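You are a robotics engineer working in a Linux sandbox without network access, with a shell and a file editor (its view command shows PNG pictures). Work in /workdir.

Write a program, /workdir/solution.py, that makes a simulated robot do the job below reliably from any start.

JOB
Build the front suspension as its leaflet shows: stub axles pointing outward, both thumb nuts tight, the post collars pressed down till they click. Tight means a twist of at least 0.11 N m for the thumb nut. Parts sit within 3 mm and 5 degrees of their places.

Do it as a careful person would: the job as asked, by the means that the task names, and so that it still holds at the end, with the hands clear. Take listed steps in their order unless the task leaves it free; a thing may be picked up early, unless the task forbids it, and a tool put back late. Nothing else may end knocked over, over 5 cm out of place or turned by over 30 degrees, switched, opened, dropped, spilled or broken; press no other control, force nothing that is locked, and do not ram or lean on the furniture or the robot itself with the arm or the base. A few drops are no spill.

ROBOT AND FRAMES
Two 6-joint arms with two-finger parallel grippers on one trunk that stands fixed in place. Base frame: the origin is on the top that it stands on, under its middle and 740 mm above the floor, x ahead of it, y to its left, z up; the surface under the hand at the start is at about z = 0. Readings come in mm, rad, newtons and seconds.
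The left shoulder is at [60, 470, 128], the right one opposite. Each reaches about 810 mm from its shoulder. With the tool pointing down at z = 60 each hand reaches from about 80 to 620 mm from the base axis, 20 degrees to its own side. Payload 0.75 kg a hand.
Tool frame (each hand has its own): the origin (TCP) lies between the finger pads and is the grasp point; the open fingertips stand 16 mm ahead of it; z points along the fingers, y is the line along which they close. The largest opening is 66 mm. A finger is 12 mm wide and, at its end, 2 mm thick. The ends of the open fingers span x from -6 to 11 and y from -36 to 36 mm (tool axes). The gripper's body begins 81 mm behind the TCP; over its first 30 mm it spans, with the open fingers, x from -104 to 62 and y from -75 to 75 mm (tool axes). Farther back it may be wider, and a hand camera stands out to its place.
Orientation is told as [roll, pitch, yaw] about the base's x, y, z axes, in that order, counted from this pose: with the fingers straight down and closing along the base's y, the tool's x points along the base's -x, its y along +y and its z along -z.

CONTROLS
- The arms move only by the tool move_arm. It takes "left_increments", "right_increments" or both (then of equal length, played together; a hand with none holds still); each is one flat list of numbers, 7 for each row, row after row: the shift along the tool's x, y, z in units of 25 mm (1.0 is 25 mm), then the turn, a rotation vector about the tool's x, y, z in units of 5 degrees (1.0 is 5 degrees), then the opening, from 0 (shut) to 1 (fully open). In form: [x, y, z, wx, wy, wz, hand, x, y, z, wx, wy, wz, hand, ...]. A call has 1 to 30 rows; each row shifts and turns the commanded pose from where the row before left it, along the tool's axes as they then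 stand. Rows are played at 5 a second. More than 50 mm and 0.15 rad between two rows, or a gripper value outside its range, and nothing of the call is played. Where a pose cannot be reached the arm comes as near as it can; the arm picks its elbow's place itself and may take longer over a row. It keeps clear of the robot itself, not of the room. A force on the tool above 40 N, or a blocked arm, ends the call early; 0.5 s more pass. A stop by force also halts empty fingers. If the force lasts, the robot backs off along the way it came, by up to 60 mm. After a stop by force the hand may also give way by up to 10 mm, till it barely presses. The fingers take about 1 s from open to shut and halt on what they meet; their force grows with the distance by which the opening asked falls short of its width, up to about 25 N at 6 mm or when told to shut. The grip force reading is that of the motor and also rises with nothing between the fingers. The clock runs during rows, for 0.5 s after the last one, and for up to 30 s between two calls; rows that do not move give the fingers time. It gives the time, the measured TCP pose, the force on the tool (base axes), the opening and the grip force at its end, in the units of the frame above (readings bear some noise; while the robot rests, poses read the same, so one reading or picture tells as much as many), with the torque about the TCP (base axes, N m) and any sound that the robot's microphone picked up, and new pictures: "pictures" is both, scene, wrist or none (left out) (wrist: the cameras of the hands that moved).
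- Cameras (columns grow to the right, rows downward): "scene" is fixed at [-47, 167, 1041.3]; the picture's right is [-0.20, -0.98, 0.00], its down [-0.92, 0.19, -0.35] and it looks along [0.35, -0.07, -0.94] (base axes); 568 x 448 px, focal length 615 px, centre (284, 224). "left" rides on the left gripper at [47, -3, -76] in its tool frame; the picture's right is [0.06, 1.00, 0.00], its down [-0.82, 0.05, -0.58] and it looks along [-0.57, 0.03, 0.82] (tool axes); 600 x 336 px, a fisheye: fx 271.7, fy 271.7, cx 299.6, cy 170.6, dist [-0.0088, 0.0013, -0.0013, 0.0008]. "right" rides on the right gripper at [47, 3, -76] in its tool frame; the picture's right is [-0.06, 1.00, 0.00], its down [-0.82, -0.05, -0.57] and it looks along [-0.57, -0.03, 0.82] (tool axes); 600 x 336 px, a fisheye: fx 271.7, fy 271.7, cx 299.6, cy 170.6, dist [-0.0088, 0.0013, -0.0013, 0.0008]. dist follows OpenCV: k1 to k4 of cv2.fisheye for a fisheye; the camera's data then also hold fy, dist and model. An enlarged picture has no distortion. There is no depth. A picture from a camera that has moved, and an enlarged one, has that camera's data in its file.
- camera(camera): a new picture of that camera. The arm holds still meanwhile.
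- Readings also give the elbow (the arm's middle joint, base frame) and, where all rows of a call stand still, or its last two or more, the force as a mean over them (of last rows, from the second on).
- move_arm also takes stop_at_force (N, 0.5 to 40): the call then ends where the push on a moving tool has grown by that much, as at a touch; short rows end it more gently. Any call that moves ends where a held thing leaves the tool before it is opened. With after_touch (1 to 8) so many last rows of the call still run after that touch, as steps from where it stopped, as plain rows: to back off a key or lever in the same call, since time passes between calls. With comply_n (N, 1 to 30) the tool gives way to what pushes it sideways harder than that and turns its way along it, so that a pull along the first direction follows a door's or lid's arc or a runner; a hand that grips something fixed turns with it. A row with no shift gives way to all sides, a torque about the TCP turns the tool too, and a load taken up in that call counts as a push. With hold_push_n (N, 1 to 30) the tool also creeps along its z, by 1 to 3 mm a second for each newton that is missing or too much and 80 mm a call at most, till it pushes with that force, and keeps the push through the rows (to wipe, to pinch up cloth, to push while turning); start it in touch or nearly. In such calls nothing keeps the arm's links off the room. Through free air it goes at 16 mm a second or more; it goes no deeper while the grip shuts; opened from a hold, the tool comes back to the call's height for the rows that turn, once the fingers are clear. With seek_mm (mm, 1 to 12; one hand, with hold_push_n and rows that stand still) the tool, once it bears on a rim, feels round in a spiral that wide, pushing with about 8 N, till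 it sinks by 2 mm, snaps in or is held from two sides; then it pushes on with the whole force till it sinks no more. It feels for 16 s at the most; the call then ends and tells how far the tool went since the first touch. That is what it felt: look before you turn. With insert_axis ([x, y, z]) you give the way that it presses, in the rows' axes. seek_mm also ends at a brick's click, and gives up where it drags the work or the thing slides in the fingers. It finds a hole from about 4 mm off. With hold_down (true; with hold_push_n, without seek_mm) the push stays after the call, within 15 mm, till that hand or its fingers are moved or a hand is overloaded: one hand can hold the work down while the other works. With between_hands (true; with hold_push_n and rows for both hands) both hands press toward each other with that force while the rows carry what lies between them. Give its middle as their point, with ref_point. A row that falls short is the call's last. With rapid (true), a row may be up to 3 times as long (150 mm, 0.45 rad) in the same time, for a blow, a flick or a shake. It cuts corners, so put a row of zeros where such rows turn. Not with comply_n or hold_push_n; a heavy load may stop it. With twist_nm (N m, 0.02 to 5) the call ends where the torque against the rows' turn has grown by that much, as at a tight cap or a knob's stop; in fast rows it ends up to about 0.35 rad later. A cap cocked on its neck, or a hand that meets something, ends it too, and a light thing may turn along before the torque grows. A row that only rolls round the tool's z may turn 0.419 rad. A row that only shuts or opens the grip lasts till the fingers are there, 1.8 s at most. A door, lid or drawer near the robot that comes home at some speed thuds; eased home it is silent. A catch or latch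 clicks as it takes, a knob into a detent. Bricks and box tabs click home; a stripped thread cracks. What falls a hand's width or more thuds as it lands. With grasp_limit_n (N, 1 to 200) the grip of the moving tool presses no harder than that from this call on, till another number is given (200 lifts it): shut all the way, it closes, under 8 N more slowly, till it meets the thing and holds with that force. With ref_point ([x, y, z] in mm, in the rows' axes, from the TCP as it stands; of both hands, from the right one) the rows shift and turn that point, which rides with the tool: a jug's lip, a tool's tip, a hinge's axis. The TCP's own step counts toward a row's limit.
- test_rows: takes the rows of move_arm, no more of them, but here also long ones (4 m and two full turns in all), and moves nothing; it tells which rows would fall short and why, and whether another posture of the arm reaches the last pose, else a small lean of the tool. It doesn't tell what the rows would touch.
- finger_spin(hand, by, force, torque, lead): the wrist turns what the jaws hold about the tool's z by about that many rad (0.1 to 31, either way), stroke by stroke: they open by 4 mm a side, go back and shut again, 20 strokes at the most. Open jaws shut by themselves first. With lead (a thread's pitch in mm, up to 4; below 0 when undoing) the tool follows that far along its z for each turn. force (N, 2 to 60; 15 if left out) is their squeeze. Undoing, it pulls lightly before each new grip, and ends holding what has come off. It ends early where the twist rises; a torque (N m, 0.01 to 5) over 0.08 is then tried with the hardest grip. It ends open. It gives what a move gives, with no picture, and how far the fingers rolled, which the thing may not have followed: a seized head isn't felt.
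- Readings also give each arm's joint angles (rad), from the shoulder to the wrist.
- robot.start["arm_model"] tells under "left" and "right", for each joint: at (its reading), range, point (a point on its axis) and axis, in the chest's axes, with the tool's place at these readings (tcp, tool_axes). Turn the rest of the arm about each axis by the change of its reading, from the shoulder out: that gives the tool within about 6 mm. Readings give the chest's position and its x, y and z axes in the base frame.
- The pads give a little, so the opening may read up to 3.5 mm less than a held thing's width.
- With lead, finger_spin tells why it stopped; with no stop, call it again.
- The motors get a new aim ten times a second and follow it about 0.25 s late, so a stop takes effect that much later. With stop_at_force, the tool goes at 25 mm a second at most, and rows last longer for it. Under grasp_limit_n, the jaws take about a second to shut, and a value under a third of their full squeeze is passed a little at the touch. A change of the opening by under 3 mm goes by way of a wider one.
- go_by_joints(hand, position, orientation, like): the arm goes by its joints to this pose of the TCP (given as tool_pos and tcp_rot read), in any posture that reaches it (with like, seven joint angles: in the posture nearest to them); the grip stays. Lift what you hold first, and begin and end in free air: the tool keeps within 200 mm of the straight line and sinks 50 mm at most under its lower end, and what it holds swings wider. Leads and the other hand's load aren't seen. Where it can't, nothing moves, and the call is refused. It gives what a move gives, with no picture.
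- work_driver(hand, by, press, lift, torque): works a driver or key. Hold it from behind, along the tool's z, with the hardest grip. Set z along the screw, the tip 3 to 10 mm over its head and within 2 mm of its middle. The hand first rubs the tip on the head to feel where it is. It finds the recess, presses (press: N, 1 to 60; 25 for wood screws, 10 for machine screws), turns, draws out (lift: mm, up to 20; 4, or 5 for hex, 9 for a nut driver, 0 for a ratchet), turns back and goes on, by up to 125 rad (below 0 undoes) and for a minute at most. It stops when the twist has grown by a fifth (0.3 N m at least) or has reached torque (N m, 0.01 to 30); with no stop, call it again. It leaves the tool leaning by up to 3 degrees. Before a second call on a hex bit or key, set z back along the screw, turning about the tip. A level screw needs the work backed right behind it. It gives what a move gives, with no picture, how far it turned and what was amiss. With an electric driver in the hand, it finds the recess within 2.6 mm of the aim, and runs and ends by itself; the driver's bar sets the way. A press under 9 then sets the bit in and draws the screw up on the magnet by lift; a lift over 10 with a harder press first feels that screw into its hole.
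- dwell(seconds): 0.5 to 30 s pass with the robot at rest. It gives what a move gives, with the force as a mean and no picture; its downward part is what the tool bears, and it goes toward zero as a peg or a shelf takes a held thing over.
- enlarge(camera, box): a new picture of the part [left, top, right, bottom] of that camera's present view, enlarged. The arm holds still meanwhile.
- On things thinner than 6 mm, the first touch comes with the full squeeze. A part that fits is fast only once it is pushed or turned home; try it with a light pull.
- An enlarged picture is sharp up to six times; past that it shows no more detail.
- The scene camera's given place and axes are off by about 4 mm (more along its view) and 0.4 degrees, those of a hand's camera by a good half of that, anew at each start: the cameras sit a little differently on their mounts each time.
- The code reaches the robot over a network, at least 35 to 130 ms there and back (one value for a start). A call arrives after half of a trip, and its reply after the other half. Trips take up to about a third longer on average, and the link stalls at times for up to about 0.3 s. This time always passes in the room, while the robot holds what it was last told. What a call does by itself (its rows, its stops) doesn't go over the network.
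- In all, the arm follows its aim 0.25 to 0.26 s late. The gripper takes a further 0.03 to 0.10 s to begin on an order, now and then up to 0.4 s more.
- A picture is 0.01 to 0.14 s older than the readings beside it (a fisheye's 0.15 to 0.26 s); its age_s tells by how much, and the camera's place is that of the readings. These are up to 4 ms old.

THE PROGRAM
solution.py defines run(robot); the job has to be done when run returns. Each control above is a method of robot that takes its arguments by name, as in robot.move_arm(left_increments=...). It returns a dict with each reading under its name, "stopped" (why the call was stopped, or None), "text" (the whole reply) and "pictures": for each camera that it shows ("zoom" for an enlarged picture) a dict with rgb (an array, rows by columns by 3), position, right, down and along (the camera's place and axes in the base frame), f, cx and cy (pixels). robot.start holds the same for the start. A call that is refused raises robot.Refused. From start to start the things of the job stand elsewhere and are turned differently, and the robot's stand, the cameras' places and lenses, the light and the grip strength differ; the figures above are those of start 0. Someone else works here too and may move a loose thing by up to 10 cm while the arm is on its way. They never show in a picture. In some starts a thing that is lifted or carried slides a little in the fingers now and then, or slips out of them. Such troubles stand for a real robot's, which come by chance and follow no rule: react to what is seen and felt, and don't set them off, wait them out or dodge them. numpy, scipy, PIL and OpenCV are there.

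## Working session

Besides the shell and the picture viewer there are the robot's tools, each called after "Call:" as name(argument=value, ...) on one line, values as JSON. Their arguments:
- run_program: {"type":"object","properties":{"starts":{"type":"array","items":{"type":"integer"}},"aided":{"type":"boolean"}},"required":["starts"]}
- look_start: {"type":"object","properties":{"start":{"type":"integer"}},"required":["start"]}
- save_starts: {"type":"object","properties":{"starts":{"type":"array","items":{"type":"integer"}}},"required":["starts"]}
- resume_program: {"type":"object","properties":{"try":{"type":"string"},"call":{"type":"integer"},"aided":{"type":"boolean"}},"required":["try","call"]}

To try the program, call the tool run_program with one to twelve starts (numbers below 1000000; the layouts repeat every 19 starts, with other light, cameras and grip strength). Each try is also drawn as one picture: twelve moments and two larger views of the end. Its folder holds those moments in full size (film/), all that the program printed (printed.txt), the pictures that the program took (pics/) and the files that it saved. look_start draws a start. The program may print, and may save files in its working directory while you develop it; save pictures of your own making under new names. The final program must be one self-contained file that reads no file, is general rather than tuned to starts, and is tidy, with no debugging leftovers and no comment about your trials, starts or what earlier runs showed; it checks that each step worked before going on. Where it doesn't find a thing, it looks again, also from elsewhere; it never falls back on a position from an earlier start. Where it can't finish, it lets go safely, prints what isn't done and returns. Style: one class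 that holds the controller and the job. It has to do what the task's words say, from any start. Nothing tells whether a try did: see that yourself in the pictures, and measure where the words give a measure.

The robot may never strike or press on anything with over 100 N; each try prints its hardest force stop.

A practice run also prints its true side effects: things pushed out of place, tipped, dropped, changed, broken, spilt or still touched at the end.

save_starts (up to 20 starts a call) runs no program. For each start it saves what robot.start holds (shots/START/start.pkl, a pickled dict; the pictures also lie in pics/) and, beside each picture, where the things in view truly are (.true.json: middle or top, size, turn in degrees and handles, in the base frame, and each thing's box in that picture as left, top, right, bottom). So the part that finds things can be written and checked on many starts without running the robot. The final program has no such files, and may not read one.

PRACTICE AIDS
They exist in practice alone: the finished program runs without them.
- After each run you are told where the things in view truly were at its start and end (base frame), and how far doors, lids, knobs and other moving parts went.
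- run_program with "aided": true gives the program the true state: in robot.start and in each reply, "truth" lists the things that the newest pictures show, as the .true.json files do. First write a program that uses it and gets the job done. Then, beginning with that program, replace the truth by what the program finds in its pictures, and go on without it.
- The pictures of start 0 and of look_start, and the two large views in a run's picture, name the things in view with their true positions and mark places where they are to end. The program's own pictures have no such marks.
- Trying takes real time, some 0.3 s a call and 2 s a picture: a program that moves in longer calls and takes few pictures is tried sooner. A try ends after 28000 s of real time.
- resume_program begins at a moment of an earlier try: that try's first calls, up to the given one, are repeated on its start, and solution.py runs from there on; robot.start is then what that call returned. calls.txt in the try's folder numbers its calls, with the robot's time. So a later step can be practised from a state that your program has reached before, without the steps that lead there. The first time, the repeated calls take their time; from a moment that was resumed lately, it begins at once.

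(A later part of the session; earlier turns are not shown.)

```bash
cd /workdir && wc -l src/*.py && cat mk.sh && cat dev/hooks.py && cat dev/x_build.py && cat src/e_ctl.py
```

```text
   261 src/a_geom.py
   190 src/b_shapes.py
   270 src/c_view.py
   161 src/d_arm.py
   370 src/e_ctl.py
    87 src/f_find.py
    92 src/g_hold.py
   153 src/g_rescue.py
   389 src/h_job.py
  1973 total
#!/bin/bash
cd /workdir; cat src/*.py dev/hooks.py $(for n in "$@"; do echo dev/$n.py; done) > solution.py; python -m py_compile solution.py && rm -rf __pycache__

import pickle, time, os, glob
np.set_printoptions(precision=2, suppress=True, linewidth=250)
LOG = open('log.txt', 'w')
T0 = time.time()
def say(*a):
    print('%4.0f %3.0f c%d v%d' % (B.reply['time_s'], time.process_time(), B.robot.n, len(B.views) - 1), *['%.2f' % x if isinstance(x, float) else x for x in a], file=LOG, flush=True)
class Counter:
    def __init__(self, robot): self.r, self.n, self.start, self.Refused = robot, 0, robot.start, robot.Refused
    def __getattr__(self, name):
        def f(**a):
            self.n += 1
            return getattr(self.r, name)(**a)
        return f
class Dev(SuspensionBuilder):
    views = []
    tag = ''
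    def note(self, *a): self.save() if a[0] == 'step' else self.report() if a[0] == 'prepared' else say(*a)
    def look(self, arm, points=None, frame=None):
        v = super().look(arm, points, frame)
        v.n = len(self.views)
        self.views.append(dict(side=arm.side, q=v.q, f=v.f, centre=v.centre, width=arm.width, tag=self.tag, error=arm.error.copy(),
                               held=arm.held and arm.held.kind.name, grip=arm.grip, chassis=self.chassis, call=self.robot.n,
                               parts=[(p.kind.name, p.place, p.fitted) for p in self.parts]))
        return v
    def survey(self, kinds, around=None):
        self.tag = 'survey'; super().survey(kinds, around); self.tag = ''; say('surveyed; missing', [p.kind.name for p in self.parts if p.place is None])
    def call(self, control, **a):
        r = super().call(control, **a)
        if r['stopped'] or 'out of reach' in r['text']: say('STOP', control, r['stopped'], [l for l in r['text'].split('\n') if 'reach' in l])
        snd = [l for l in r['text'].split('\n') if any(w in l.lower() for w in ('sound', 'click', 'thud', 'crack', 'microph', 'heard'))]
        if snd: say('SOUND', snd, {k: v for k, v in r.items() if 'sound' in k})
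        return r
    moves = []
    def glide(self, arm, waypoints, **o):
        rec = dict(side=arm.side, q0=arm.q.copy(), c0=arm.command.copy(), band=arm.band.copy(), goal=np.array(waypoints[-1]) if len(waypoints) else None, o=o, n=self.robot.n + 1, tag=self.tag, held=bool(arm.held))
        r = super().glide(arm, waypoints, **o)
        self.moves.append({**rec, 'q1': arm.q.copy(), 'c1': arm.command.copy(), 'F': self.reply[arm.side + '_force'], 'T': self.reply[arm.side + '_torque']})
        return r
    def state(self):
        ix = lambda x, L: next((k for k, y in enumerate(L) if y is x), None)
        return dict(arms=[{**a.__dict__, 'held': ix(a.held, self.parts)} for a in self.arms], chassis=self.chassis, cov=self.covariance, leaf=[(s is LEAFLET, p) for s, p in self.leaflets], strays=self.strays,
                    sight=[(a.side, q, p, w) for a, q, p, w in self.sightings], parts=[{k: v for k, v in p.__dict__.items() if k != 'kind'} for p in self.parts],
                    steps=[ix(s.part, self.parts) for s in self.steps], active=ix(self.active, self.arms))
    def save(self):
        os.makedirs('st', exist_ok=True); pickle.dump(self.state(), open('st/%d.pkl' % self.robot.n, 'wb')); say('SAVED')
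    def restore(self, f):
        d = pickle.load(open(f, 'rb')); self.robot.n = int(os.path.basename(f)[:-4])
        self.arms = [Record(**{'sense': np.sign(a['axes'][0, 2]), **a, 'held': None if a['held'] is None else self.parts[a['held']]}) for a in d['arms']]
        self.chassis, self.covariance = d['chassis'], d['cov']
        self.leaflets = [(LEAFLET if s else LEAFLET_ZONE, p) for s, p in d.get('leaf', [])]; self.strays = d['strays']
        self.sightings = [(self.arms[s == 'right'], q, p, w) for s, q, p, w in d['sight']]
        for p, e in zip(self.parts, d['parts']): p.__dict__.update(e)
        for s, k in zip(self.steps, d['steps']): s.part = None if k is None else self.parts[k]
        self.active = None if d['active'] is None else self.arms[d['active']]
    def dump(self):
        pickle.dump(dict(moves=self.moves, views=self.views, arms=[{k: v for k, v in a.__dict__.items() if k != 'held'} for a in self.arms], chassis=self.chassis, leaf=[(s is LEAFLET, p) for s, p in self.leaflets],
                         sight=[(a.side, q, p, w) for a, q, p, w in self.sightings]), open('dump.pkl', 'wb'))
    def report(self):
        for arm in self.arms:
            say(arm.side, 'off', np.degrees(arm.error[:6]), 'cam', arm.error[6:9], np.degrees(arm.error[9:12]), 'foot', arm.error[12:15], np.degrees(arm.error[15:]))
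        say('chassis', self.chassis[:2, 3], np.degrees(yaw_of(self.chassis)))
        E = np.array([twist_of(inv(self.sighting_rates(a, q)[0]) @ p) for a, q, p, w in self.sightings])
        say('resid', np.sqrt((E ** 2).mean(0)) * [1, 1, 1, 57, 57, 57], 'max', abs(E[:, :3]).max())
def main(robot, body, state=None):
    global B
    if state:
        start = robot.start; robot.start = pickle.load(open('/workdir/shots/0/start.pkl', 'rb'))
    B = Dev(Counter(robot))
    if state:
        B.restore(state); B.reply = robot.start = start
    try:
        body(B)
    except Exception:
        import traceback; print("CRASH", traceback.format_exc().replace("\n", " | ")[-500:]); say("CRASH", traceback.format_exc())
    finally:
        B.dump(); print('wall %.0f cpu %.0f' % (time.time() - T0, time.process_time()))
def body(b): b.build()
def run(robot): main(robot, body)
# ---------------------------------------------------------------- the controller and the job

LEANS = (0, 8, 16, 25, 35, 42)
SURVEY_FRAME = (180, 0, 420, 240)
LEAFLET_SIDES = (0, -635)
SPOTS = [np.array([x, y, 0.0]) for x, y in product(range(130, 420, 20), range(-300, 301, 20))]
THREAD = 4.5
STROKE = 2.1
SNUG, TIGHT, FIRM = 0.08, 0.12, 0.14
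PRESS = 4e-5
PINCH = np.array([0.0, 0.0, 12.5])
STANDING = spread(20, 20, 0.8, 0.3, 0.3, 20)


class SuspensionBuilder:
    """Calibrates both arms on the chassis, finds the parts and fits them in the leaflet's order."""

    def __init__(self, robot):
        self.robot = robot
        self.arms = [arm_of(robot.start, side) for side in ("left", "right")]
        self.reply = robot.start
        self.chassis = None
        self.leaflets = []
        self.strays = np.zeros((0, 3))
        self.latched = False
        self.mishap = False
        self.left_undone = []
        self.sightings = []
        self.covariance = np.diag(UNKNOWN_SIGMA ** 2)
        self.steps = leaflet_steps()
        self.parts = [Record(kind=step.kind, place=None, fitted=False, quality=0.0, failures=[], clear=False) for step in self.steps]
        self.active = None

    # ------------------------------------------------------------ moving

    def listen(self, reply):
        """Keeps whether the last catch that was heard took or let go."""
        for line in re.findall("^heard.*", reply["text"], re.MULTILINE):
            for sound in re.findall("snap|click|pop", line):
                self.latched = sound != "pop"
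        return reply

    def call(self, control, **arguments):
        self.reply = self.listen(getattr(self.robot, control)(**arguments))
        for arm in self.arms:
            angles = np.array(self.reply[arm.side + "_joint angles"])[JOINTS]
            q = solve(arm, tool_pose(self.reply, arm.side), angles)
            arm.q = q if q is not None and np.abs(q - angles).max() < 0.05 else angles
            arm.width = self.reply[arm.side + "_grip_width"]
        return self.reply

    def anchor(self, arm):
        """Makes the arm's present pose its command, from which the next rows count."""
        arm.command, arm.aim = arm.q.copy(), chain(arm, arm.q)[0]
        position, orientation, like = (self.reply[f"{arm.side}_{name}"] for name in ("tool_pos", "tcp_rot", "joint angles"))
        with suppress(self.robot.Refused):
            self.call("go_by_joints", hand=arm.side, position=position, orientation=orientation, like=like)

    def play(self, arm, commands, **options):
        """Plays one row for each set of joint angles; gives the reason if they were not all played as given."""
        for first in range(0, len(commands), 30):
            rows = []
            for arm.command in commands[first:first + 30]:
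                aim = chain(arm, arm.command)[0]
                step = twist_of(inv(arm.aim) @ aim)
                rows += [*step[:3] / 25, *step[3:] / rad(5), arm.opening]
                arm.aim = aim
            reply = self.call("move_arm", **{arm.side + "_increments": [round(float(v), 7) for v in rows]}, **options)
            stop = reply["stopped"] or "out of reach" * ("out of reach" in reply["text"])
            if stop:
                self.anchor(arm)
            if arm.held and (arm.width < 2.5 or "left the tool" in stop):
                raise LookupError(f"the {arm.held.kind.name} slipped out of the hand")
            if stop:
                return stop
        return ""

    def glide(self, arm, waypoints, speed=40.0, rest=0, free=True, **options):
        """Leads the joints through the waypoints, each command ahead by its joint's friction.

        Where the arm comes to rest in free air, it learns that friction.
        """
        way = np.array([arm.q, *(waypoints or [arm.q])])
        steps = [twist_of(inv(chain(arm, a)[0]) @ chain(arm, b)[0]) for a, b in zip(way, way[1:])]
        lengths = [max(norm(step[:3]) / speed, norm(step[3:]) / 0.125, np.abs(b - a).max() / 0.125, 1e-3)
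                   for step, a, b in zip(steps, way, way[1:])]
        marks = np.r_[0, np.cumsum(lengths)]
        count = int(np.ceil(marks[-1] + 1))
        pace = np.r_[0.5, np.ones(count - 2), 0.5]
        path = np.array([np.interp(np.cumsum(pace) / pace.sum() * marks[-1], marks, column) for column in way.T]).T
        commands, lag, before = [], arm.q - arm.command, arm.q
        for q in path:
            lag = np.clip(lag - 4 * (q - before), *arm.band)
            commands.append(q - lag)
            before = q
        stop = self.play(arm, self.split(arm, commands) + commands[-1:] * rest, **options)
        if rest and free and not stop:
            at_edge = np.abs(arm.band - lag) < 1e-9
            arm.band += np.clip(arm.q - path[-1], -0.01, 0.01) * (0.25 + 0.35 * at_edge) * at_edge.any(0)
            arm.band[1] = np.maximum(arm.band[1], arm.band[0] + 0.002)
        return stop

    def guide(self, arm, goal, **options):
        """Leads the tool along a straight line to its true pose."""
        start, way, q = true_tool(arm, arm.q), [], arm.q
        miss = miss_of(goal, start)
        for share in np.linspace(0, 1, int(norm(miss[:3]) / 12) + 2)[1:]:
            q = reach(arm, pose(start[:3, 3] + share * miss[:3], turn(share * miss[3:]) @ start[:3, :3]), q, strict=False)
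            way.append(q)
        return self.glide(arm, way, **options)

    def steer(self, arm, goal, points, across, along, tries=5, free=True):
        """Corrects the tool's pose by the readings till these points of its frame are that near to their places.

        What it learns of the joints' friction on the way is kept only in free air.
        """
        band = arm.band.copy()
        for attempt in range(tries + 1):
            miss = apply(goal, points) - apply(true_tool(arm, arm.q), points)
            there = norm(miss[:, :2], axis=1).max() < across and abs(miss[:, 2].mean()) < along
            if there or attempt == tries or self.guide(arm, goal, speed=8, rest=2):
                break
        arm.band = arm.band if free else band
        return there

    def split(self, arm, commands):
        """The commands, with more between those that lie too far apart for one row."""
        out, before = [], arm.command
        for command in commands:
            step = twist_of(inv(chain(arm, before)[0]) @ chain(arm, command)[0])
            count = int(max(norm(step[:3]) / 48, norm(step[3:]) / 0.145)) + 1
            out += list(np.linspace(before, command, count + 1)[1:])
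            before = command
        return out

    def set_opening(self, arm, width):
        arm.opening = float(np.clip(width / OPEN, 0, 1))
        self.play(arm, [arm.command])

    def ease(self, arm):
        """Sets the commands amid the joints' friction, so that the arm stays put while its hand rolls."""
        self.play(arm, [np.r_[(arm.q - arm.band.mean(0))[:5], arm.command[5]]] * 2)

    def roll(self, arm, angle, pace, **options):
        """Turns the last joint alone to this angle, clockwise from behind; tells whether a rising twist stopped it."""
        goal = np.r_[arm.command[:5], arm.sense * angle]
        count = int(np.ceil(abs(goal[5] - arm.command[5]) / pace))
        return "torque" in self.play(arm, list(np.linspace(arm.command, goal, count + 1)[1:]), **options)

    # ------------------------------------------------------------ keeping clear

    def furniture(self):
        return [(TRUNK, np.eye(4))] + [(FOOT, pose(arm.points[1] * [1, 1, 0])) for arm in self.arms] + self.leaflets

    def clutter(self, skip=None):
        """Points on the chassis and on the parts that lie about."""
        clouds = [apply(part.place, part.kind.shape.cloud) for part in self.parts
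                  if part is not skip and part.place is not None and all(part is not arm.held for arm in self.arms)]
        if self.chassis is not None:
            clouds.append(apply(self.chassis, CHASSIS.cloud))
        return np.concatenate(clouds + [np.zeros((1, 3))])

    def room(self, tool, width, clutter, load=()):
        """The least distance of the hand and its load from the clutter, the furniture and the walls."""
        shapes = [(PALM, tool), *fingers_at(tool, width), *load]
        least = 50.0
        for shape, place in shapes:
            near = clutter[norm(clutter - apply(place, shape.middle), axis=1) < shape.radius + 20]
            if len(near):
                least = min(least, distance(shape, place, near).min())
        palm = apply(tool, PALM.point)
        least = min(least, self.arms[0].points[1, 1] + FOOT_RADIUS - np.abs(palm[:, 1]).max(), palm[:, 2].min() - 5)
        hand = np.concatenate([palm] + [apply(place, shape.corners) for shape, place in shapes[1:3]])
        for shape, place in self.furniture():
            least = min(least, distance(shape, place, hand).min())
        return least

    def load_of(self, arm, tool):
        return [(arm.held.kind.shape, tool @ arm.grip)] if arm.held else []

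    def raised(self, arm, q, height):
        """Waypoints from q straight up, or up and toward mid reach, till hand and load are above this height."""
        tool = true_tool(arm, q)
        inward = (arm.points[1] - tool[:3, 3]) * [1, 1, 0]
        inward = unit(inward) * np.sign(norm(inward) - 400)
        way, pull = [], 0
        rise = max(0.0, height - lowest(fingers_at(tool, arm.width) + self.load_of(arm, tool)))
        for up in np.linspace(0, rise, int(np.ceil(rise / 25)) + 1)[1:]:
            while (found := reach(arm, shifted(tool, Z * up + inward * pull), q)) is None and pull < 150:
                pull += 4
            if found is not None:
                way.append(q := found)
        return way

    def travel(self, arm, goal, rest=0, width=None, heights=(-100, 30, 65, 115, 170, 230)):
        """Goes to the joint angles by the lowest way that is clear, or by the highest after a knock."""
        clutter = self.clutter()
        arm.opening = arm.opening if width is None else width / OPEN
        width = max(arm.width, arm.opening * OPEN)

        def room_at(q):
            tool = true_tool(arm, q)
            return min(self.room(tool, width, clutter, self.load_of(arm, tool)), tool[2, 3] - 8)

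        best = None
        near = norm((true_tool(arm, goal) - true_tool(arm, arm.q))[:2, 3]) < 30
        for height in [height for height in heights if near or height > 60]:
            up, down = self.raised(arm, arm.q, height), self.raised(arm, goal, height)
            a, b = ([arm.q] + up)[-1], ([goal] + down)[-1]
            ends = min(room_at(arm.q) + 3 * len(up), room_at(goal) + 3 * len(down))
            count = int(np.abs(b - a) @ [20, 20, 20, 8, 8, 5]) + 2
            least = min(room_at(q) for q in np.linspace(a, b, count + 1))
            if best is None or least > best[0]:
                best = least, up + down[::-1] + [goal]
            if least >= min(14, ends - 0.5):
                break
        if "force" in self.glide(arm, best[1], rest=rest) and len(heights) > 1:
            self.travel(arm, goal, rest, heights=heights[-1:])

    def activate(self, arm):
        """Clears the table's middle for this arm."""
        if arm is not self.active:
            self.park(self.arms[arm is self.arms[0]])
            self.active = arm

    def park(self, arm):
        side = np.sign(arm.points[1, 1])
        self.travel(arm, reach(arm, hand_pose((340, 390 * side, 200), side * -0.3)))

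    # ------------------------------------------------------------ seeing

    def look(self, arm, points=None, frame=None):
        """An enlarged picture of the points, or of a square of the camera's view, with the arm at rest."""
        focal, centre, size = arm.lens
        self.call("dwell", seconds=0.5)
        if frame is None:
            local = apply(inv(true_tool(arm, arm.q) @ true_mount(arm)), points)
            off = np.arctan2(norm(local[:, :2], axis=1), local[:, 2])
            pixels = centre + focal * unit(local[:, :2]) * off[:, None]
            side = np.clip(np.ptp(pixels, axis=0).max() + 12, 70, 300)
            corner = np.clip((pixels.min(0) + pixels.max(0) - side) / 2, 0, np.array(size) - side)
            frame = (*corner, *corner + side)
        view = view_of(self.listen(self.robot.enlarge(camera=arm.side, box=[int(v) for v in frame]))["pictures"]["zoom"])
        view.arm, view.q = arm, arm.q.copy()
        view.fingers = fingers_at(inv(true_mount(arm)), arm.width)
        return view

    @staticmethod
    def camera_of(view):
        return true_tool(view.arm, view.q) @ true_mount(view.arm)

    def viewpoint(self, arm, target, span, yaw, pitch=0.0, roll=0.0, above=13.0):
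        """Joint angles that show the target from this far, so many degrees above the picture's middle."""
        tool = hand_pose((0, 0, 0), yaw, pitch, roll)
        sight = apply(true_mount(arm), span * np.array([0, -np.sin(rad(above)), np.cos(rad(above))]))
        return reach(arm, shifted(tool, target - apply(tool, sight)))

    def overlook(self, arm, target, span, yaw=0.0, pitches=(20, 10, 0, 30, -10)):
        """Joint angles, well clear of everything, that show a spot, by default as steeply as may be; else None."""
        clutter = self.clutter()
        for pitch in rad(pitches):
            q = self.viewpoint(arm, target, span, self.heading(arm, target) + yaw, pitch, above=12)
            if q is not None and self.room(true_tool(arm, q), OPEN, clutter) > 25:
                return q
        return None

    def heading(self, arm, target):
        return np.arctan2(*(target - arm.points[1])[1::-1])

    # ------------------------------------------------------------ calibrating

    def sighting_rates(self, arm, q):
        """Where the camera should see the chassis, and how that changes with the unknowns."""
        camera, slope = camera_rates(arm, q)
        out = np.zeros((6, len(UNKNOWN_SIGMA)))
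        first = ERRORS * (arm is self.arms[1])
        out[:, first:first + ERRORS] = -adjoint(inv(self.chassis)) @ slope
        out[[0, 1, 5], [-3, -2, -1]] = 1
        return inv(camera) @ self.chassis, out

    def add_sighting(self, view, fit):
        """Adjusts the arms' errors and the chassis's place to all the sightings of the chassis so far."""
        tool = adjoint(inv(fit.place) @ inv(true_mount(view.arm)))
        noise = np.linalg.inv(fit.information) + tool @ np.linalg.inv(spread(.2, .2, .2, .07, .07, .07)) @ tool.T
        self.sightings.append((view.arm, view.q, fit.place, np.linalg.inv(noise)))
        prior = 1 / UNKNOWN_SIGMA ** 2
        for attempt in range(4):
            information = np.diag(prior)
            pull = -prior * np.r_[self.arms[0].error, self.arms[1].error, 0, 0, 0]
            for arm, q, place, weight in self.sightings:
                expected, slope = self.sighting_rates(arm, q)
                miss = twist_of(inv(expected) @ place)
                trust = weight / (1 + miss @ weight @ miss / 30) if attempt > 1 else weight
                information += slope.T @ trust @ slope
                pull += slope.T @ trust @ miss
            self.covariance = np.linalg.inv(information)
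            step = self.covariance @ pull
            self.arms[0].error += step[:ERRORS]
            self.arms[1].error += step[ERRORS:-3]
            self.chassis = self.chassis @ pose((*step[-3:-1], 0), yaw=step[-1])

    def sight_chassis(self, view):
        """Finds the chassis near where it is expected and learns from it; tells whether it was found."""
        place, slope = self.sighting_rates(view.arm, view.q)
        doubt = slope @ self.covariance @ slope.T + np.linalg.inv(spread(.7, .7, .7, .25, .25, .25))
        blur = np.sqrt(np.trace(doubt[:2, :2])) * view.f / place[2, 3]
        start = slide(view, CHASSIS, place, view.fingers, int(min(3 * blur, 140)))[1] if blur > 8 else place
        fit = refine(view, CHASSIS, start, np.linalg.inv(doubt), view.fingers,
                     (30, 20, 14, 10, 7, 5, 4) if blur > 8 else (12, 7, 5, 4), anchor=place)
        fit = refine(view, CHASSIS, fit.place, spread(9, 9, 9, 5, 5, 5), view.fingers, (5, 4))
        if fit.quality > 0.55 and fit.count > 150:
            self.add_sighting(view, fit)
        return fit.quality > 0.55 and fit.count > 150

    def find_chassis(self):
        """Searches the table for the chassis at any turn, from one place after another."""
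        for arm, spot in ((0, (340, 50)), (1, (340, -50)), (0, (420, 200)), (1, (420, -200)), (1, (200, 0))):
            arm, target = self.arms[arm], np.array([*spot, 0.0])
            self.activate(arm)
            self.travel(arm, self.viewpoint(arm, target, 400, self.heading(arm, target), above=17), rest=3)
            view = self.look(arm, frame=(185, 0, 415, 230))
            guesses = [pose(target + [x, y, 0], yaw=yaw)
                       for x, y, yaw in product((0, -70, 70), (0, -70, 70), rad(np.arange(0, 360, 7.5)))]
            fit = hunt(view, self.camera_of(view), CHASSIS, guesses, spread(20, 20, 10, 3, 3, 6), 60, tries=8)
            if fit.quality > 0.5 and fit.count > 200:
                self.chassis = upright(self.camera_of(view) @ fit.place)
                self.add_sighting(view, fit)
                self.leaflets = [(LEAFLET_ZONE, pose(self.chassis[:3, 3] + (130, y, 0))) for y in LEAFLET_SIDES]
                return
        raise RuntimeError("the chassis was not found")

    def calibrate(self, arm):
        """Looks at the chassis from those poses that tell most about the arm's errors."""
        self.activate(arm)
        target, clutter = apply(self.chassis, (-12, 0, 30)), self.clutter()
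        choices = []
        for yaw, pitch, roll, span in product(rad([-135, -90, -45, 0, 45, 90, 135]), rad([-22, 0, 22]),
                                              rad([-22, 0, 22]), (210, 300)):
            q = self.viewpoint(arm, target, span, self.heading(arm, target) + yaw, pitch, roll)
            if q is not None and (tool := true_tool(arm, q))[2, 3] > 135 and self.room(tool, OPEN, clutter) > 25:
                slope = self.sighting_rates(arm, q)[1]
                blur = span / 200
                choices.append((q, slope.T @ spread(.3 * blur, .3 * blur, .4 * blur, .1, .1, .1) @ slope))
        found = 0
        while found < 6:
            if not choices:
                raise RuntimeError(f"the {arm.side} camera does not see the chassis clearly")
            gains = [np.linalg.slogdet(np.eye(len(information)) + self.covariance @ information)[1] - 0.7 * np.abs(q - arm.q).max()
                     for q, information in choices]
            self.travel(arm, choices.pop(int(np.argmax(gains)))[0], rest=3)
            found += self.sight_chassis(self.look(arm, apply(self.chassis, 1.15 * CHASSIS.corners)))

    def sight_leaflet(self, arm, index):
        """Measures where a leaflet stands behind the chassis, by its lower left corner."""
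        usual = pose(self.chassis[:3, 3] + (130, LEAFLET_SIDES[index], 0))
        for span, yaw in ((330, 0.0), (400, 0.0), (330, 0.6), (330, -0.6)):
            q = self.overlook(arm, apply(usual, (0, 170, 0)), span, yaw)
            if q is None:
                continue
            self.travel(arm, q, rest=3)
            view = self.look(arm, frame=SURVEY_FRAME)
            camera, fits = self.camera_of(view), []
            for y in range(-60, 61, 30):
                guesses = [usual @ pose((x, y, 0), yaw=rad(yaw)) for x, yaw in product((0, -15, 15), range(-6, 7, 2))]
                fits.append(hunt(view, camera, LEAFLET, guesses, STANDING, 15, tries=3))
            fit = max(fits, key=lambda fit: fit.quality * fit.count ** 0.5)
            self.note('leaflet', fit.quality, fit.count, twist_of(inv(usual) @ self.camera_of(view) @ fit.place) * [1, 1, 1, 57, 57, 57])
            if fit.quality > 0.6 and fit.count > 100:
                self.leaflets[index] = LEAFLET, upright(camera @ fit.place)
                return
```

```bash
cd /workdir && cat src/h_job.py
```

```text
    # ------------------------------------------------------------ picking up and putting down

    def inspect(self, arm, part):
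        """Measures a loose part's place in a close picture."""
        kind = part.kind
        view = self.look(arm, surround(kind, part.place, 8))
        camera = self.camera_of(view)
        guesses = [turned(part.place, Z * rad(yaw), apply(part.place, kind.middle))
                   for yaw in ((0, -7, 7) if kind.likeness else (0,))]
        fit = hunt(view, camera, kind.shape, guesses, STANDING, 9)
        self.note('inspect', kind.name, fit.quality, tint_of(view, kind.shape, fit.place), twist_of(inv(part.place) @ camera @ fit.place) * [1, 1, 1, 57, 57, 57])
        familiar = looks_like(kind, tint_of(view, kind.shape, fit.place))
        if fit.quality < (0.7 if familiar else 1.0) * kind.clarity:
            raise LookupError(f"the {kind.name} is not where it was")
        part.place = upright(camera @ grounded(camera, fit.place))

    def seize(self, arm, part, hold):
        """Comes straight down on a part and takes it with this hold."""
        tool = part.place @ hold.tool
        arm.opening = (hold.width + hold.slack) / OPEN
        there = not self.guide(arm, shifted(tool, hold.clear), speed=15, rest=2)
        if there:
            self.steer(arm, shifted(tool, hold.clear), TIPS[None], 0.8, 1.5, tries=3)
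            there = not self.guide(arm, tool, speed=6, rest=2, free=False) and \
                (self.steer(arm, tool, TIPS[None], 0.8, 0.7, tries=3, free=False)
                 or self.steer(arm, tool, TIPS[None], 2.0, 2.0, tries=4, free=False))
        if there:
            self.set_opening(arm, 0)
        self.note('grasp', arm.width, twist_of(inv(tool) @ true_tool(arm, arm.q)) * [1, 1, 1, 57, 57, 57], self.reply[arm.side + '_gripper_force'])
        if not there or not -3.5 < arm.width - hold.width < 1.5:
            part.failures.append(tool)
            raise LookupError(f"the fingers have not closed on the {part.kind.name}")
        arm.grip = shifted(inv(hold.tool), (apply(inv(true_tool(arm, arm.q)) @ tool, TIPS) - TIPS) * [1, 0, 1])
        arm.held = part

    def take(self, part, move):
        """Grips a part on the table as planned; tells whether it still lay near enough to its place for that."""
        arm, hold = move.arm, move.hold
        part.place = move.tool @ inv(hold.tool)
        self.travel(arm, self.raised(arm, reach(arm, move.tool), part.kind.height + 35)[-1], rest=3,
                    width=min(OPEN, hold.width + 30))
        self.inspect(arm, part)
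        before, move.tool = move.tool, part.place @ hold.tool
        if norm((move.tool - before)[:3, 3]) <= 4:
            self.seize(arm, part, hold)
        return arm.held is part

    def lift(self, move):
        """Lifts the gripped part and tells whether it is held well; else sets it down again."""
        arm = move.arm
        self.glide(arm, self.raised(arm, arm.q, 25), speed=12, rest=3)
        self.sight_grip(arm)
        if apply(arm.grip @ move.hold.tool, TIPS)[2] > TIPS[2] + 2.8:
            self.put_down(arm, upright(move.tool @ arm.grip))
        return arm.held is not None

    def sight_grip(self, arm):
        """Measures how the part sits in the fingers, where it may have slid."""
        kind, back = arm.held.kind, inv(true_mount(arm))
        view = self.look(arm, surround(kind, true_tool(arm, arm.q) @ arm.grip, 8))
        to_tool = adjoint(pose(-TIPS) @ arm.grip)
        prior = to_tool.T @ spread(1.5, 0.4, 0.8, 1.0, 2.5, 1.0) @ to_tool
        fits = [refine(view, kind.shape, back @ shifted(arm.grip, (x, 0, z)), prior, view.fingers, (20, 12, 7, 5, 4))
                for x, z in product((0, -4, 4), (0, 3, 6))]
        fit = max(fits, key=lambda fit: fit.quality * (1.25 if fit is fits[0] else 1))
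        self.note('grip', kind.name, fit.quality, fit.count, to_tool @ twist_of(inv(back @ arm.grip) @ fit.place) * [1, 1, 1, 57, 57, 57], arm.width, fits[0].quality, max(f.quality for f in fits[1:]))
        arm.grip = inv(back) @ fit.place

    def let_go(self, arm, height, slack=SLACK):
        """Takes the push off the part, opens the fingers a little and lifts them straight off it to this height."""
        arm.held = None
        self.ease(arm)
        self.set_opening(arm, arm.width + slack)
        self.glide(arm, self.raised(arm, arm.q, height), speed=12, rest=3)

    def put_down(self, arm, place):
        """Sets the held part down on the table at this place."""
        part = arm.held
        self.travel(arm, self.raised(arm, reach(arm, place @ inv(arm.grip), strict=False), 15)[-1], rest=2)
        self.sight_grip(arm)
        for push in (1, 3):
            self.guide(arm, shifted(place, -Z * push) @ inv(arm.grip), speed=5, rest=2, free=False)
            if (true_tool(arm, arm.q) @ arm.grip)[2, 3] < place[2, 3] + 1.5:
                break
        part.place = upright(true_tool(arm, arm.q) @ arm.grip)
        self.note('put', (true_tool(arm, arm.q) @ arm.grip)[:3, 3])
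        self.let_go(arm, apply(place, part.kind.shape.corners)[:, 2].max() + 15)

    # ------------------------------------------------------------ fitting

    def in_the_way(self, view, drift, skip=None):
        """The fingers, what they hold and the fitted parts, in the camera's frame."""
        arm, back = view.arm, inv(self.camera_of(view)) @ drift
        return view.fingers + self.load_of(arm, inv(true_mount(arm))) + \
            [(part.kind.shape, back @ part.place) for part in self.parts if part.fitted and part is not skip]

    def sight_drift(self, arm, step):
        """The shift of the work against this arm's readings, as a picture from here shows it."""
        seat = self.seat_of(step)
        view = self.look(arm, np.r_[apply(self.chassis, CHASSIS.corners), apply(seat, step.kind.shape.corners)])
        camera = self.camera_of(view)
        fit = refine(view, CHASSIS, inv(camera) @ self.chassis, spread(.6, .6, .5, .2, .2, .25),
                     self.in_the_way(view, np.eye(4)), (10, 6, 4, 4))
        drift = camera @ fit.place @ inv(self.chassis)
        self.note('chassis', fit.quality, fit.count, twist_of(inv(self.chassis) @ camera @ fit.place) * [1, 1, 1, 57, 57, 57])
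        if step.base:
            base = step.base.part
            fit = refine(view, base.kind.shape, inv(camera) @ drift @ base.place, spread(.3, .3, .3, .4, .4, 1),
                         self.in_the_way(view, drift, base), (10, 6, 4, 4))
            self.note('base', fit.quality, fit.count, twist_of(inv(drift @ base.place) @ camera @ fit.place) * [1, 1, 1, 57, 57, 57])
            base.place = inv(drift) @ camera @ fit.place
        return drift

    def sink(self, arm, place, push):
        """Leads the held part to so far under this place; gives how high its holes then stand over theirs."""
        self.guide(arm, shifted(place, -Z * push) @ inv(arm.grip), speed=3, rest=2, free=False)
        holes = arm.held.kind.shape.holes
        self.note('sink', push, (apply(true_tool(arm, arm.q) @ arm.grip, holes) - apply(place, holes)).ravel(), self.reply.get(arm.side + '_mean force'))
        return (apply(true_tool(arm, arm.q) @ arm.grip, holes) - apply(place, holes))[:, 2].mean()

    def engage(self, arm, place):
        """Brings the holes over the pins' tips, where the part has this place; tells whether they went on."""
        kind = arm.held.kind
        for offset in [(0, 0), (0, 0), *circle(1.1, count=6), *circle(2.2, count=8)]:
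            goal = shifted(place, [*offset, 0])
            self.guide(arm, shifted(goal, Z * 8) @ inv(arm.grip), speed=8, rest=2)
            self.sight_grip(arm)
            self.guide(arm, shifted(goal, Z * 3) @ inv(arm.grip), speed=8, rest=2)
            self.steer(arm, shifted(goal, Z * 2.5) @ inv(arm.grip), apply(arm.grip, kind.shape.holes), 0.4, 1.2, tries=4)
            self.note('engage', offset[0], offset[1], (apply(true_tool(arm, arm.q) @ arm.grip, kind.shape.holes) - apply(goal, kind.shape.holes)).ravel())
            height = self.sink(arm, goal, 5)
            if -3.5 < height < -1.6:
                height = self.sink(arm, goal, 8)
            if height < -3.5:
                return True
        return False

    def lower(self, arm, place):
        """Lowers the held part along its pins, pushing harder till it is down; a collar has to click."""
        kind = arm.held.kind
        for push in (0 if kind is SPRING else 2, 5, 9, 14):
            height = self.sink(arm, place, push)
            if self.latched if kind is COLLAR else height < 1.5:
                return

    def sight_fitted(self, arm, part, place, drift, heights, yaws=(0,)):
        """Where a part stands on its pins, near this place raised and turned by so much; None if it is not there."""
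        kind = part.kind
        view = self.look(arm, np.r_[surround(kind, place, 10), shifted(place, Z * max(heights) / 2)[None, :3, 3]])
        camera, others = self.camera_of(view), self.in_the_way(view, drift, part)
        reach_px = int(2 * view.f / norm(camera[:3, 3] - place[:3, 3]))
        fits = []
        for height, yaw in product(heights, yaws):
            guess = inv(camera) @ place @ pose(Z * height, yaw=rad(yaw))
            fits += [refine(view, kind.shape, start, spread(.5, .5, 2, 1, 1, 3), others, (10, 6, 4, 4), anchor=guess)
                     for start in (guess, slide(view, kind.shape, guess, others, reach_px)[1])]
        fit = max(fits, key=lambda fit: fit.quality * (1 + 0.2 * (norm((camera @ fit.place - place)[:3, 3]) < 2.5)))
        self.note('check', kind.name, fit.quality, fit.count, twist_of(inv(place) @ camera @ fit.place) * [1, 1, 1, 57, 57, 57], np.array([f.quality for f in fits[:2]]), max(f.quality for f in fits[4:] or fits))
        return camera @ fit.place if fit.quality > 0.55 * kind.clarity else None

    def mount(self, arm, step, hold):
        """Threads the part in the hand on to its pins, lowers it and sees that it has stayed in its seat."""
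        part, clutter = arm.held, with_columns(self.clutter())
        kind, seat = part.kind, self.seat_of(step)
        spin = min(turns_of(kind, 10), key=lambda spin: self.strain(arm, hold, seat @ spin @ hold.tool, Z * (step.entry + 6), clutter))
        tool = seat @ spin @ inv(arm.grip)
        hover = reach(arm, shifted(tool, Z * (step.entry + 12) - 10 * unit(tool[:3, 0] * [1, 1, 0])))
        if hover is None:
            hover = reach(arm, shifted(tool, Z * (step.entry + 9)), strict=False)
        self.travel(arm, hover, rest=3)
        drift = self.sight_drift(arm, step)
        seat = drift @ self.seat_of(step) @ spin
        rest = shifted(seat, Z * THREAD * (kind is NUT))
        self.latched = False
        with suppress(LookupError):  # a part that slips out here may have fallen on to its pins
            if not self.engage(arm, shifted(seat, Z * step.entry)):
                return
            self.lower(arm, rest)
        for _ in range(4):
            self.let_go(arm, seat[2, 3] + step.entry + 8, hold.slack + 1)
            part.place = self.sight_fitted(arm, part, rest, drift, np.arange(0, step.entry, 4))
            if part.place is None:
                raise LookupError(f"the {kind.name} is not on its pins")
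            miss = twist_of(inv(rest) @ part.place)
            if (self.latched or kind is not COLLAR) and miss[2] < 3:
                part.place, part.fitted, step.part = self.seat_of(step) @ spin, True, part
                return
            self.seize(arm, part, hold)
            self.lower(arm, rest)
        self.let_go(arm, seat[2, 3] + step.entry + 8, hold.slack + 1)
        raise RuntimeError(f"the {kind.name} does not go down to its seat")

    def square_up(self, step):
        """Sees that a steering block points its stub axle outward; else turns it there."""
        part = step.part
        for _ in range(4):
            clutter = with_columns(self.clutter(skip=part))
            move = min(self.picks_of(part, part.kind.levers, LEANS[:4], clutter),
                       key=lambda move: move.cost + (move.arm is not self.active))
            if move.cost == np.inf:
                break
            arm = move.arm
            self.activate(arm)
            self.travel(arm, self.raised(arm, reach(arm, move.tool), 85)[-1], rest=3, width=40)
            drift = self.sight_drift(arm, step)
            seat = drift @ self.seat_of(step)
            place = self.sight_fitted(arm, part, seat, drift, [0], range(-30, 31, 6))
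            if place is None:
                part.failures.append(move.tool)
                continue
            yaw = yaw_of(inv(seat) @ place)
            if abs(yaw) < rad(2.5):
                return
            part.place = seat @ pose(yaw=yaw)
            with suppress(LookupError):
                self.seize(arm, part, move.hold)
                self.steer(arm, seat @ inv(arm.grip), TIPS[None], 0.5, 1.0, tries=3, free=False)
            self.let_go(arm, 85)
            part.place = self.seat_of(step)
        self.left_undone.append(f"the {part.kind.name} may not point outward")

    # ------------------------------------------------------------ tightening a nut

    def nut_hold(self, arm, seat):
        """The least lean, and the joint angles, with which a hand can begin a stroke on a nut."""
        for lean in np.arange(0, 9, 1.5):
            tool = hand_pose((0, 0, 0), self.heading(arm, seat[:3, 3]), -rad(lean))
            q = reach(arm, shifted(tool, apply(seat, Z * 8) - apply(tool, PINCH)))
            if q is not None:
                return lean + max(0, 0.8 - q[2]), np.r_[q[:5], -arm.sense * STROKE]
        return np.inf, None

    def stroke(self, arm, tool, sweep, pace, torque, press=0.0):
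        """Pinches a nut, turns it, lets go and rolls back; tells whether the twist has reached the torque."""
        if not (self.steer(arm, tool, PINCH[None], 1.0, 1.5, tries=2) or self.steer(arm, tool, PINCH[None], 2.0, 2.0)):
            self.note('off', apply(inv(self.dbg) @ true_tool(arm, arm.q), PINCH))
            return False
        self.set_opening(arm, 0)
        if arm.width < 10:
            raise LookupError("the thumb nut is not on its screw")
        tool, axes, points = chain(arm, arm.q)
        easy = np.r_[(arm.q - arm.band.mean(0))[:2], arm.command[2:5]]
        self.note('pinch', apply(inv(self.dbg) @ true_tool(arm, arm.q), PINCH), arm.width, self.reply[arm.side + '_gripper_force'])
        self.play(arm, [np.r_[easy - press * rates(axes, points, tool[:3, 3])[2, :5], arm.command[5]]] * 2)
        reached = self.roll(arm, sweep - STROKE, pace, twist_nm=torque)
        self.play(arm, [np.r_[easy, arm.q[5]]] * 2)
        self.note('stroke', apply(inv(self.dbg) @ true_tool(arm, arm.q), PINCH), arm.sense * arm.q[5] + STROKE, arm.width, torque, reached)
        self.set_opening(arm, 28)
        self.roll(arm, -STROKE, 0.4)
        return reached

    def screw_down(self, arm, seat):
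        """Runs a nut down with long strokes and tightens it with short ones; tells whether they found it tight."""
        tool = true_tool(arm, self.nut_hold(arm, seat)[1])
        self.dbg = seat
        self.guide(arm, shifted(tool, Z * 14), speed=8, rest=2)
        self.guide(arm, tool, speed=5, rest=2, free=False)
        if not any(self.stroke(arm, tool, 2 * STROKE, 0.14, SNUG, PRESS) for _ in range(14)):
            return False
        proofs = 0
        for torque in [FIRM] * 8 + [TIGHT] * 5:
            proofs += self.stroke(arm, tool @ pose(-1.5 * X), 0.5, 0.04, torque)
            if proofs == 3:
                break
        return proofs > 0

    def tighten(self, step):
        """Screws a nut down till it is tight and a picture shows it in its seat."""
        arm = min(self.arms, key=lambda arm: self.nut_hold(arm, self.seat_of(step))[0] + 0.2 * (arm is not self.active))
        q = self.nut_hold(arm, self.seat_of(step))[1]
        self.activate(arm)
        for _ in range(3 * (q is not None)):
            self.travel(arm, (self.raised(arm, q, step.seat[2, 3] + 24) or [q])[-1], rest=3, width=28)
            drift = self.sight_drift(arm, step)
            seat = drift @ self.seat_of(step)
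            self.note('tighten', arm.side, self.nut_hold(arm, seat)[0])
            tight = self.screw_down(arm, seat)
            self.glide(arm, self.raised(arm, arm.q, seat[2, 3] + step.entry + 8), speed=12, rest=3)
            place = self.sight_fitted(arm, step.part, seat, drift, (0, 2, 4, 6))
            if tight and place is not None and place[2, 3] < seat[2, 3] + 1.6:
                return
        self.left_undone.append("a thumb nut may not be tight")

    # ------------------------------------------------------------ the job

    def bring(self, part, move, step):
        """Takes a part to its stop or to its seat; looks for it again if it gets lost on the way."""
        self.note('plan', part.kind.name, part.place[:3, 3], move.arm.side, move.cost, np.degrees(tilt_of(move.tool @ pose(rotation=DOWN))), None if move.stop is None else move.stop[:2, 3])
        self.activate(move.arm)
        taken = False
        try:
            taken = self.take(part, move)
            if taken and self.lift(move) and move.stop is None:
                self.mount(move.arm, step, move.hold)
            if move.arm.held:
                self.put_down(move.arm, upright((move.tool if move.stop is None else move.stop) @ move.arm.grip))
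            if part.fitted and part.kind is NUT:
                self.tighten(step)
        except LookupError as trouble:
            spot = true_tool(self.active, self.active.q)[:3, 3]
            self.note('LOST', repr(trouble), spot)
            part.place, part.fitted, step.part = None, False, None
            self.let_go(self.active, 110)
            if not taken and len(part.failures) < 3:
                self.survey([part.kind], spot)
            if part.place is None:
                self.recover(part, step, spot)

    def next_move(self, step):
        """The loose part for this step that is easiest to bring, and its first move."""
        seat = self.seat_of(step)[:3, 3]
        for part in sorted((part for part in self.loose() if part.kind is step.kind),
                           key=lambda part: norm(part.place[:3, 3] - seat)):
            if move := self.plan(part, step):
                return part, move
        return None, None

    def clear_way(self, step):
        """Moves aside the parts that the assembly would hem in before their turn."""
        for part in self.parts:
            if part.place is not None and not part.fitted and not part.clear:
                move = self.plan_clearing(part)
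                part.clear = move is None
                if move:
                    self.note('clearing')
                    self.bring(part, move, step)

    def do(self, step):
        """Brings a part to this step's seat; where none can be picked, searches the table anew."""
        self.clear_way(step)
        for _ in range(16):
            part, move = self.next_move(step)
            if move is None:
                for part in self.loose():
                    part.place = None
                self.survey([step.kind])
                part, move = self.next_move(step)
            if move is None:
                part = next(part for part in self.parts if part.kind is step.kind and not part.fitted)
                self.recover(part, step, (self.chassis if part.place is None else part.place)[:3, 3])
            else:
                self.bring(part, move, step)
            if step.part:
                return
        raise RuntimeError(f"the {step.kind.name} could not be brought to its seat")

    def prepare(self):
        for arm in self.arms:
            self.anchor(arm)
        self.find_chassis()
        for index, arm in enumerate(self.arms):
            self.calibrate(arm)
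            self.sight_leaflet(arm, index)
        self.survey(KINDS)

    def assemble(self):
        """Takes the leaflet's steps; squares a steering block once its spring is on, and again if anything fell."""
        blocks = [step for step in self.steps if step.kind.levers]
        for step in self.steps:
            if step.part is None:
                self.note('step')
                self.do(step)
                if step.kind is SPRING:
                    self.square_up(next(block for block in blocks if block.base is step.base))
        for block in blocks if self.mishap else []:
            self.square_up(block)

    def withdraw(self):
        """Lays down what a hand still holds and takes both arms out of the way."""
        for arm in self.arms:
            self.anchor(arm)
            with suppress(LookupError, self.robot.Refused):
                if arm.held:
                    self.put_down(arm, upright(arm.held.place))
            arm.held = None
            with suppress(self.robot.Refused):
                self.park(arm)

    def build(self):
        try:
            if self.chassis is None: self.prepare(); self.note('prepared')
            self.assemble()
        except (RuntimeError, self.robot.Refused) as trouble:
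            self.left_undone.append(str(trouble))
        finally:
            self.withdraw()
        self.left_undone += [f"a {step.kind.name} is not fitted" for step in self.steps if step.part is None]
        print("Not done: " + "; ".join(self.left_undone) if self.left_undone else "The front suspension is built.")
```

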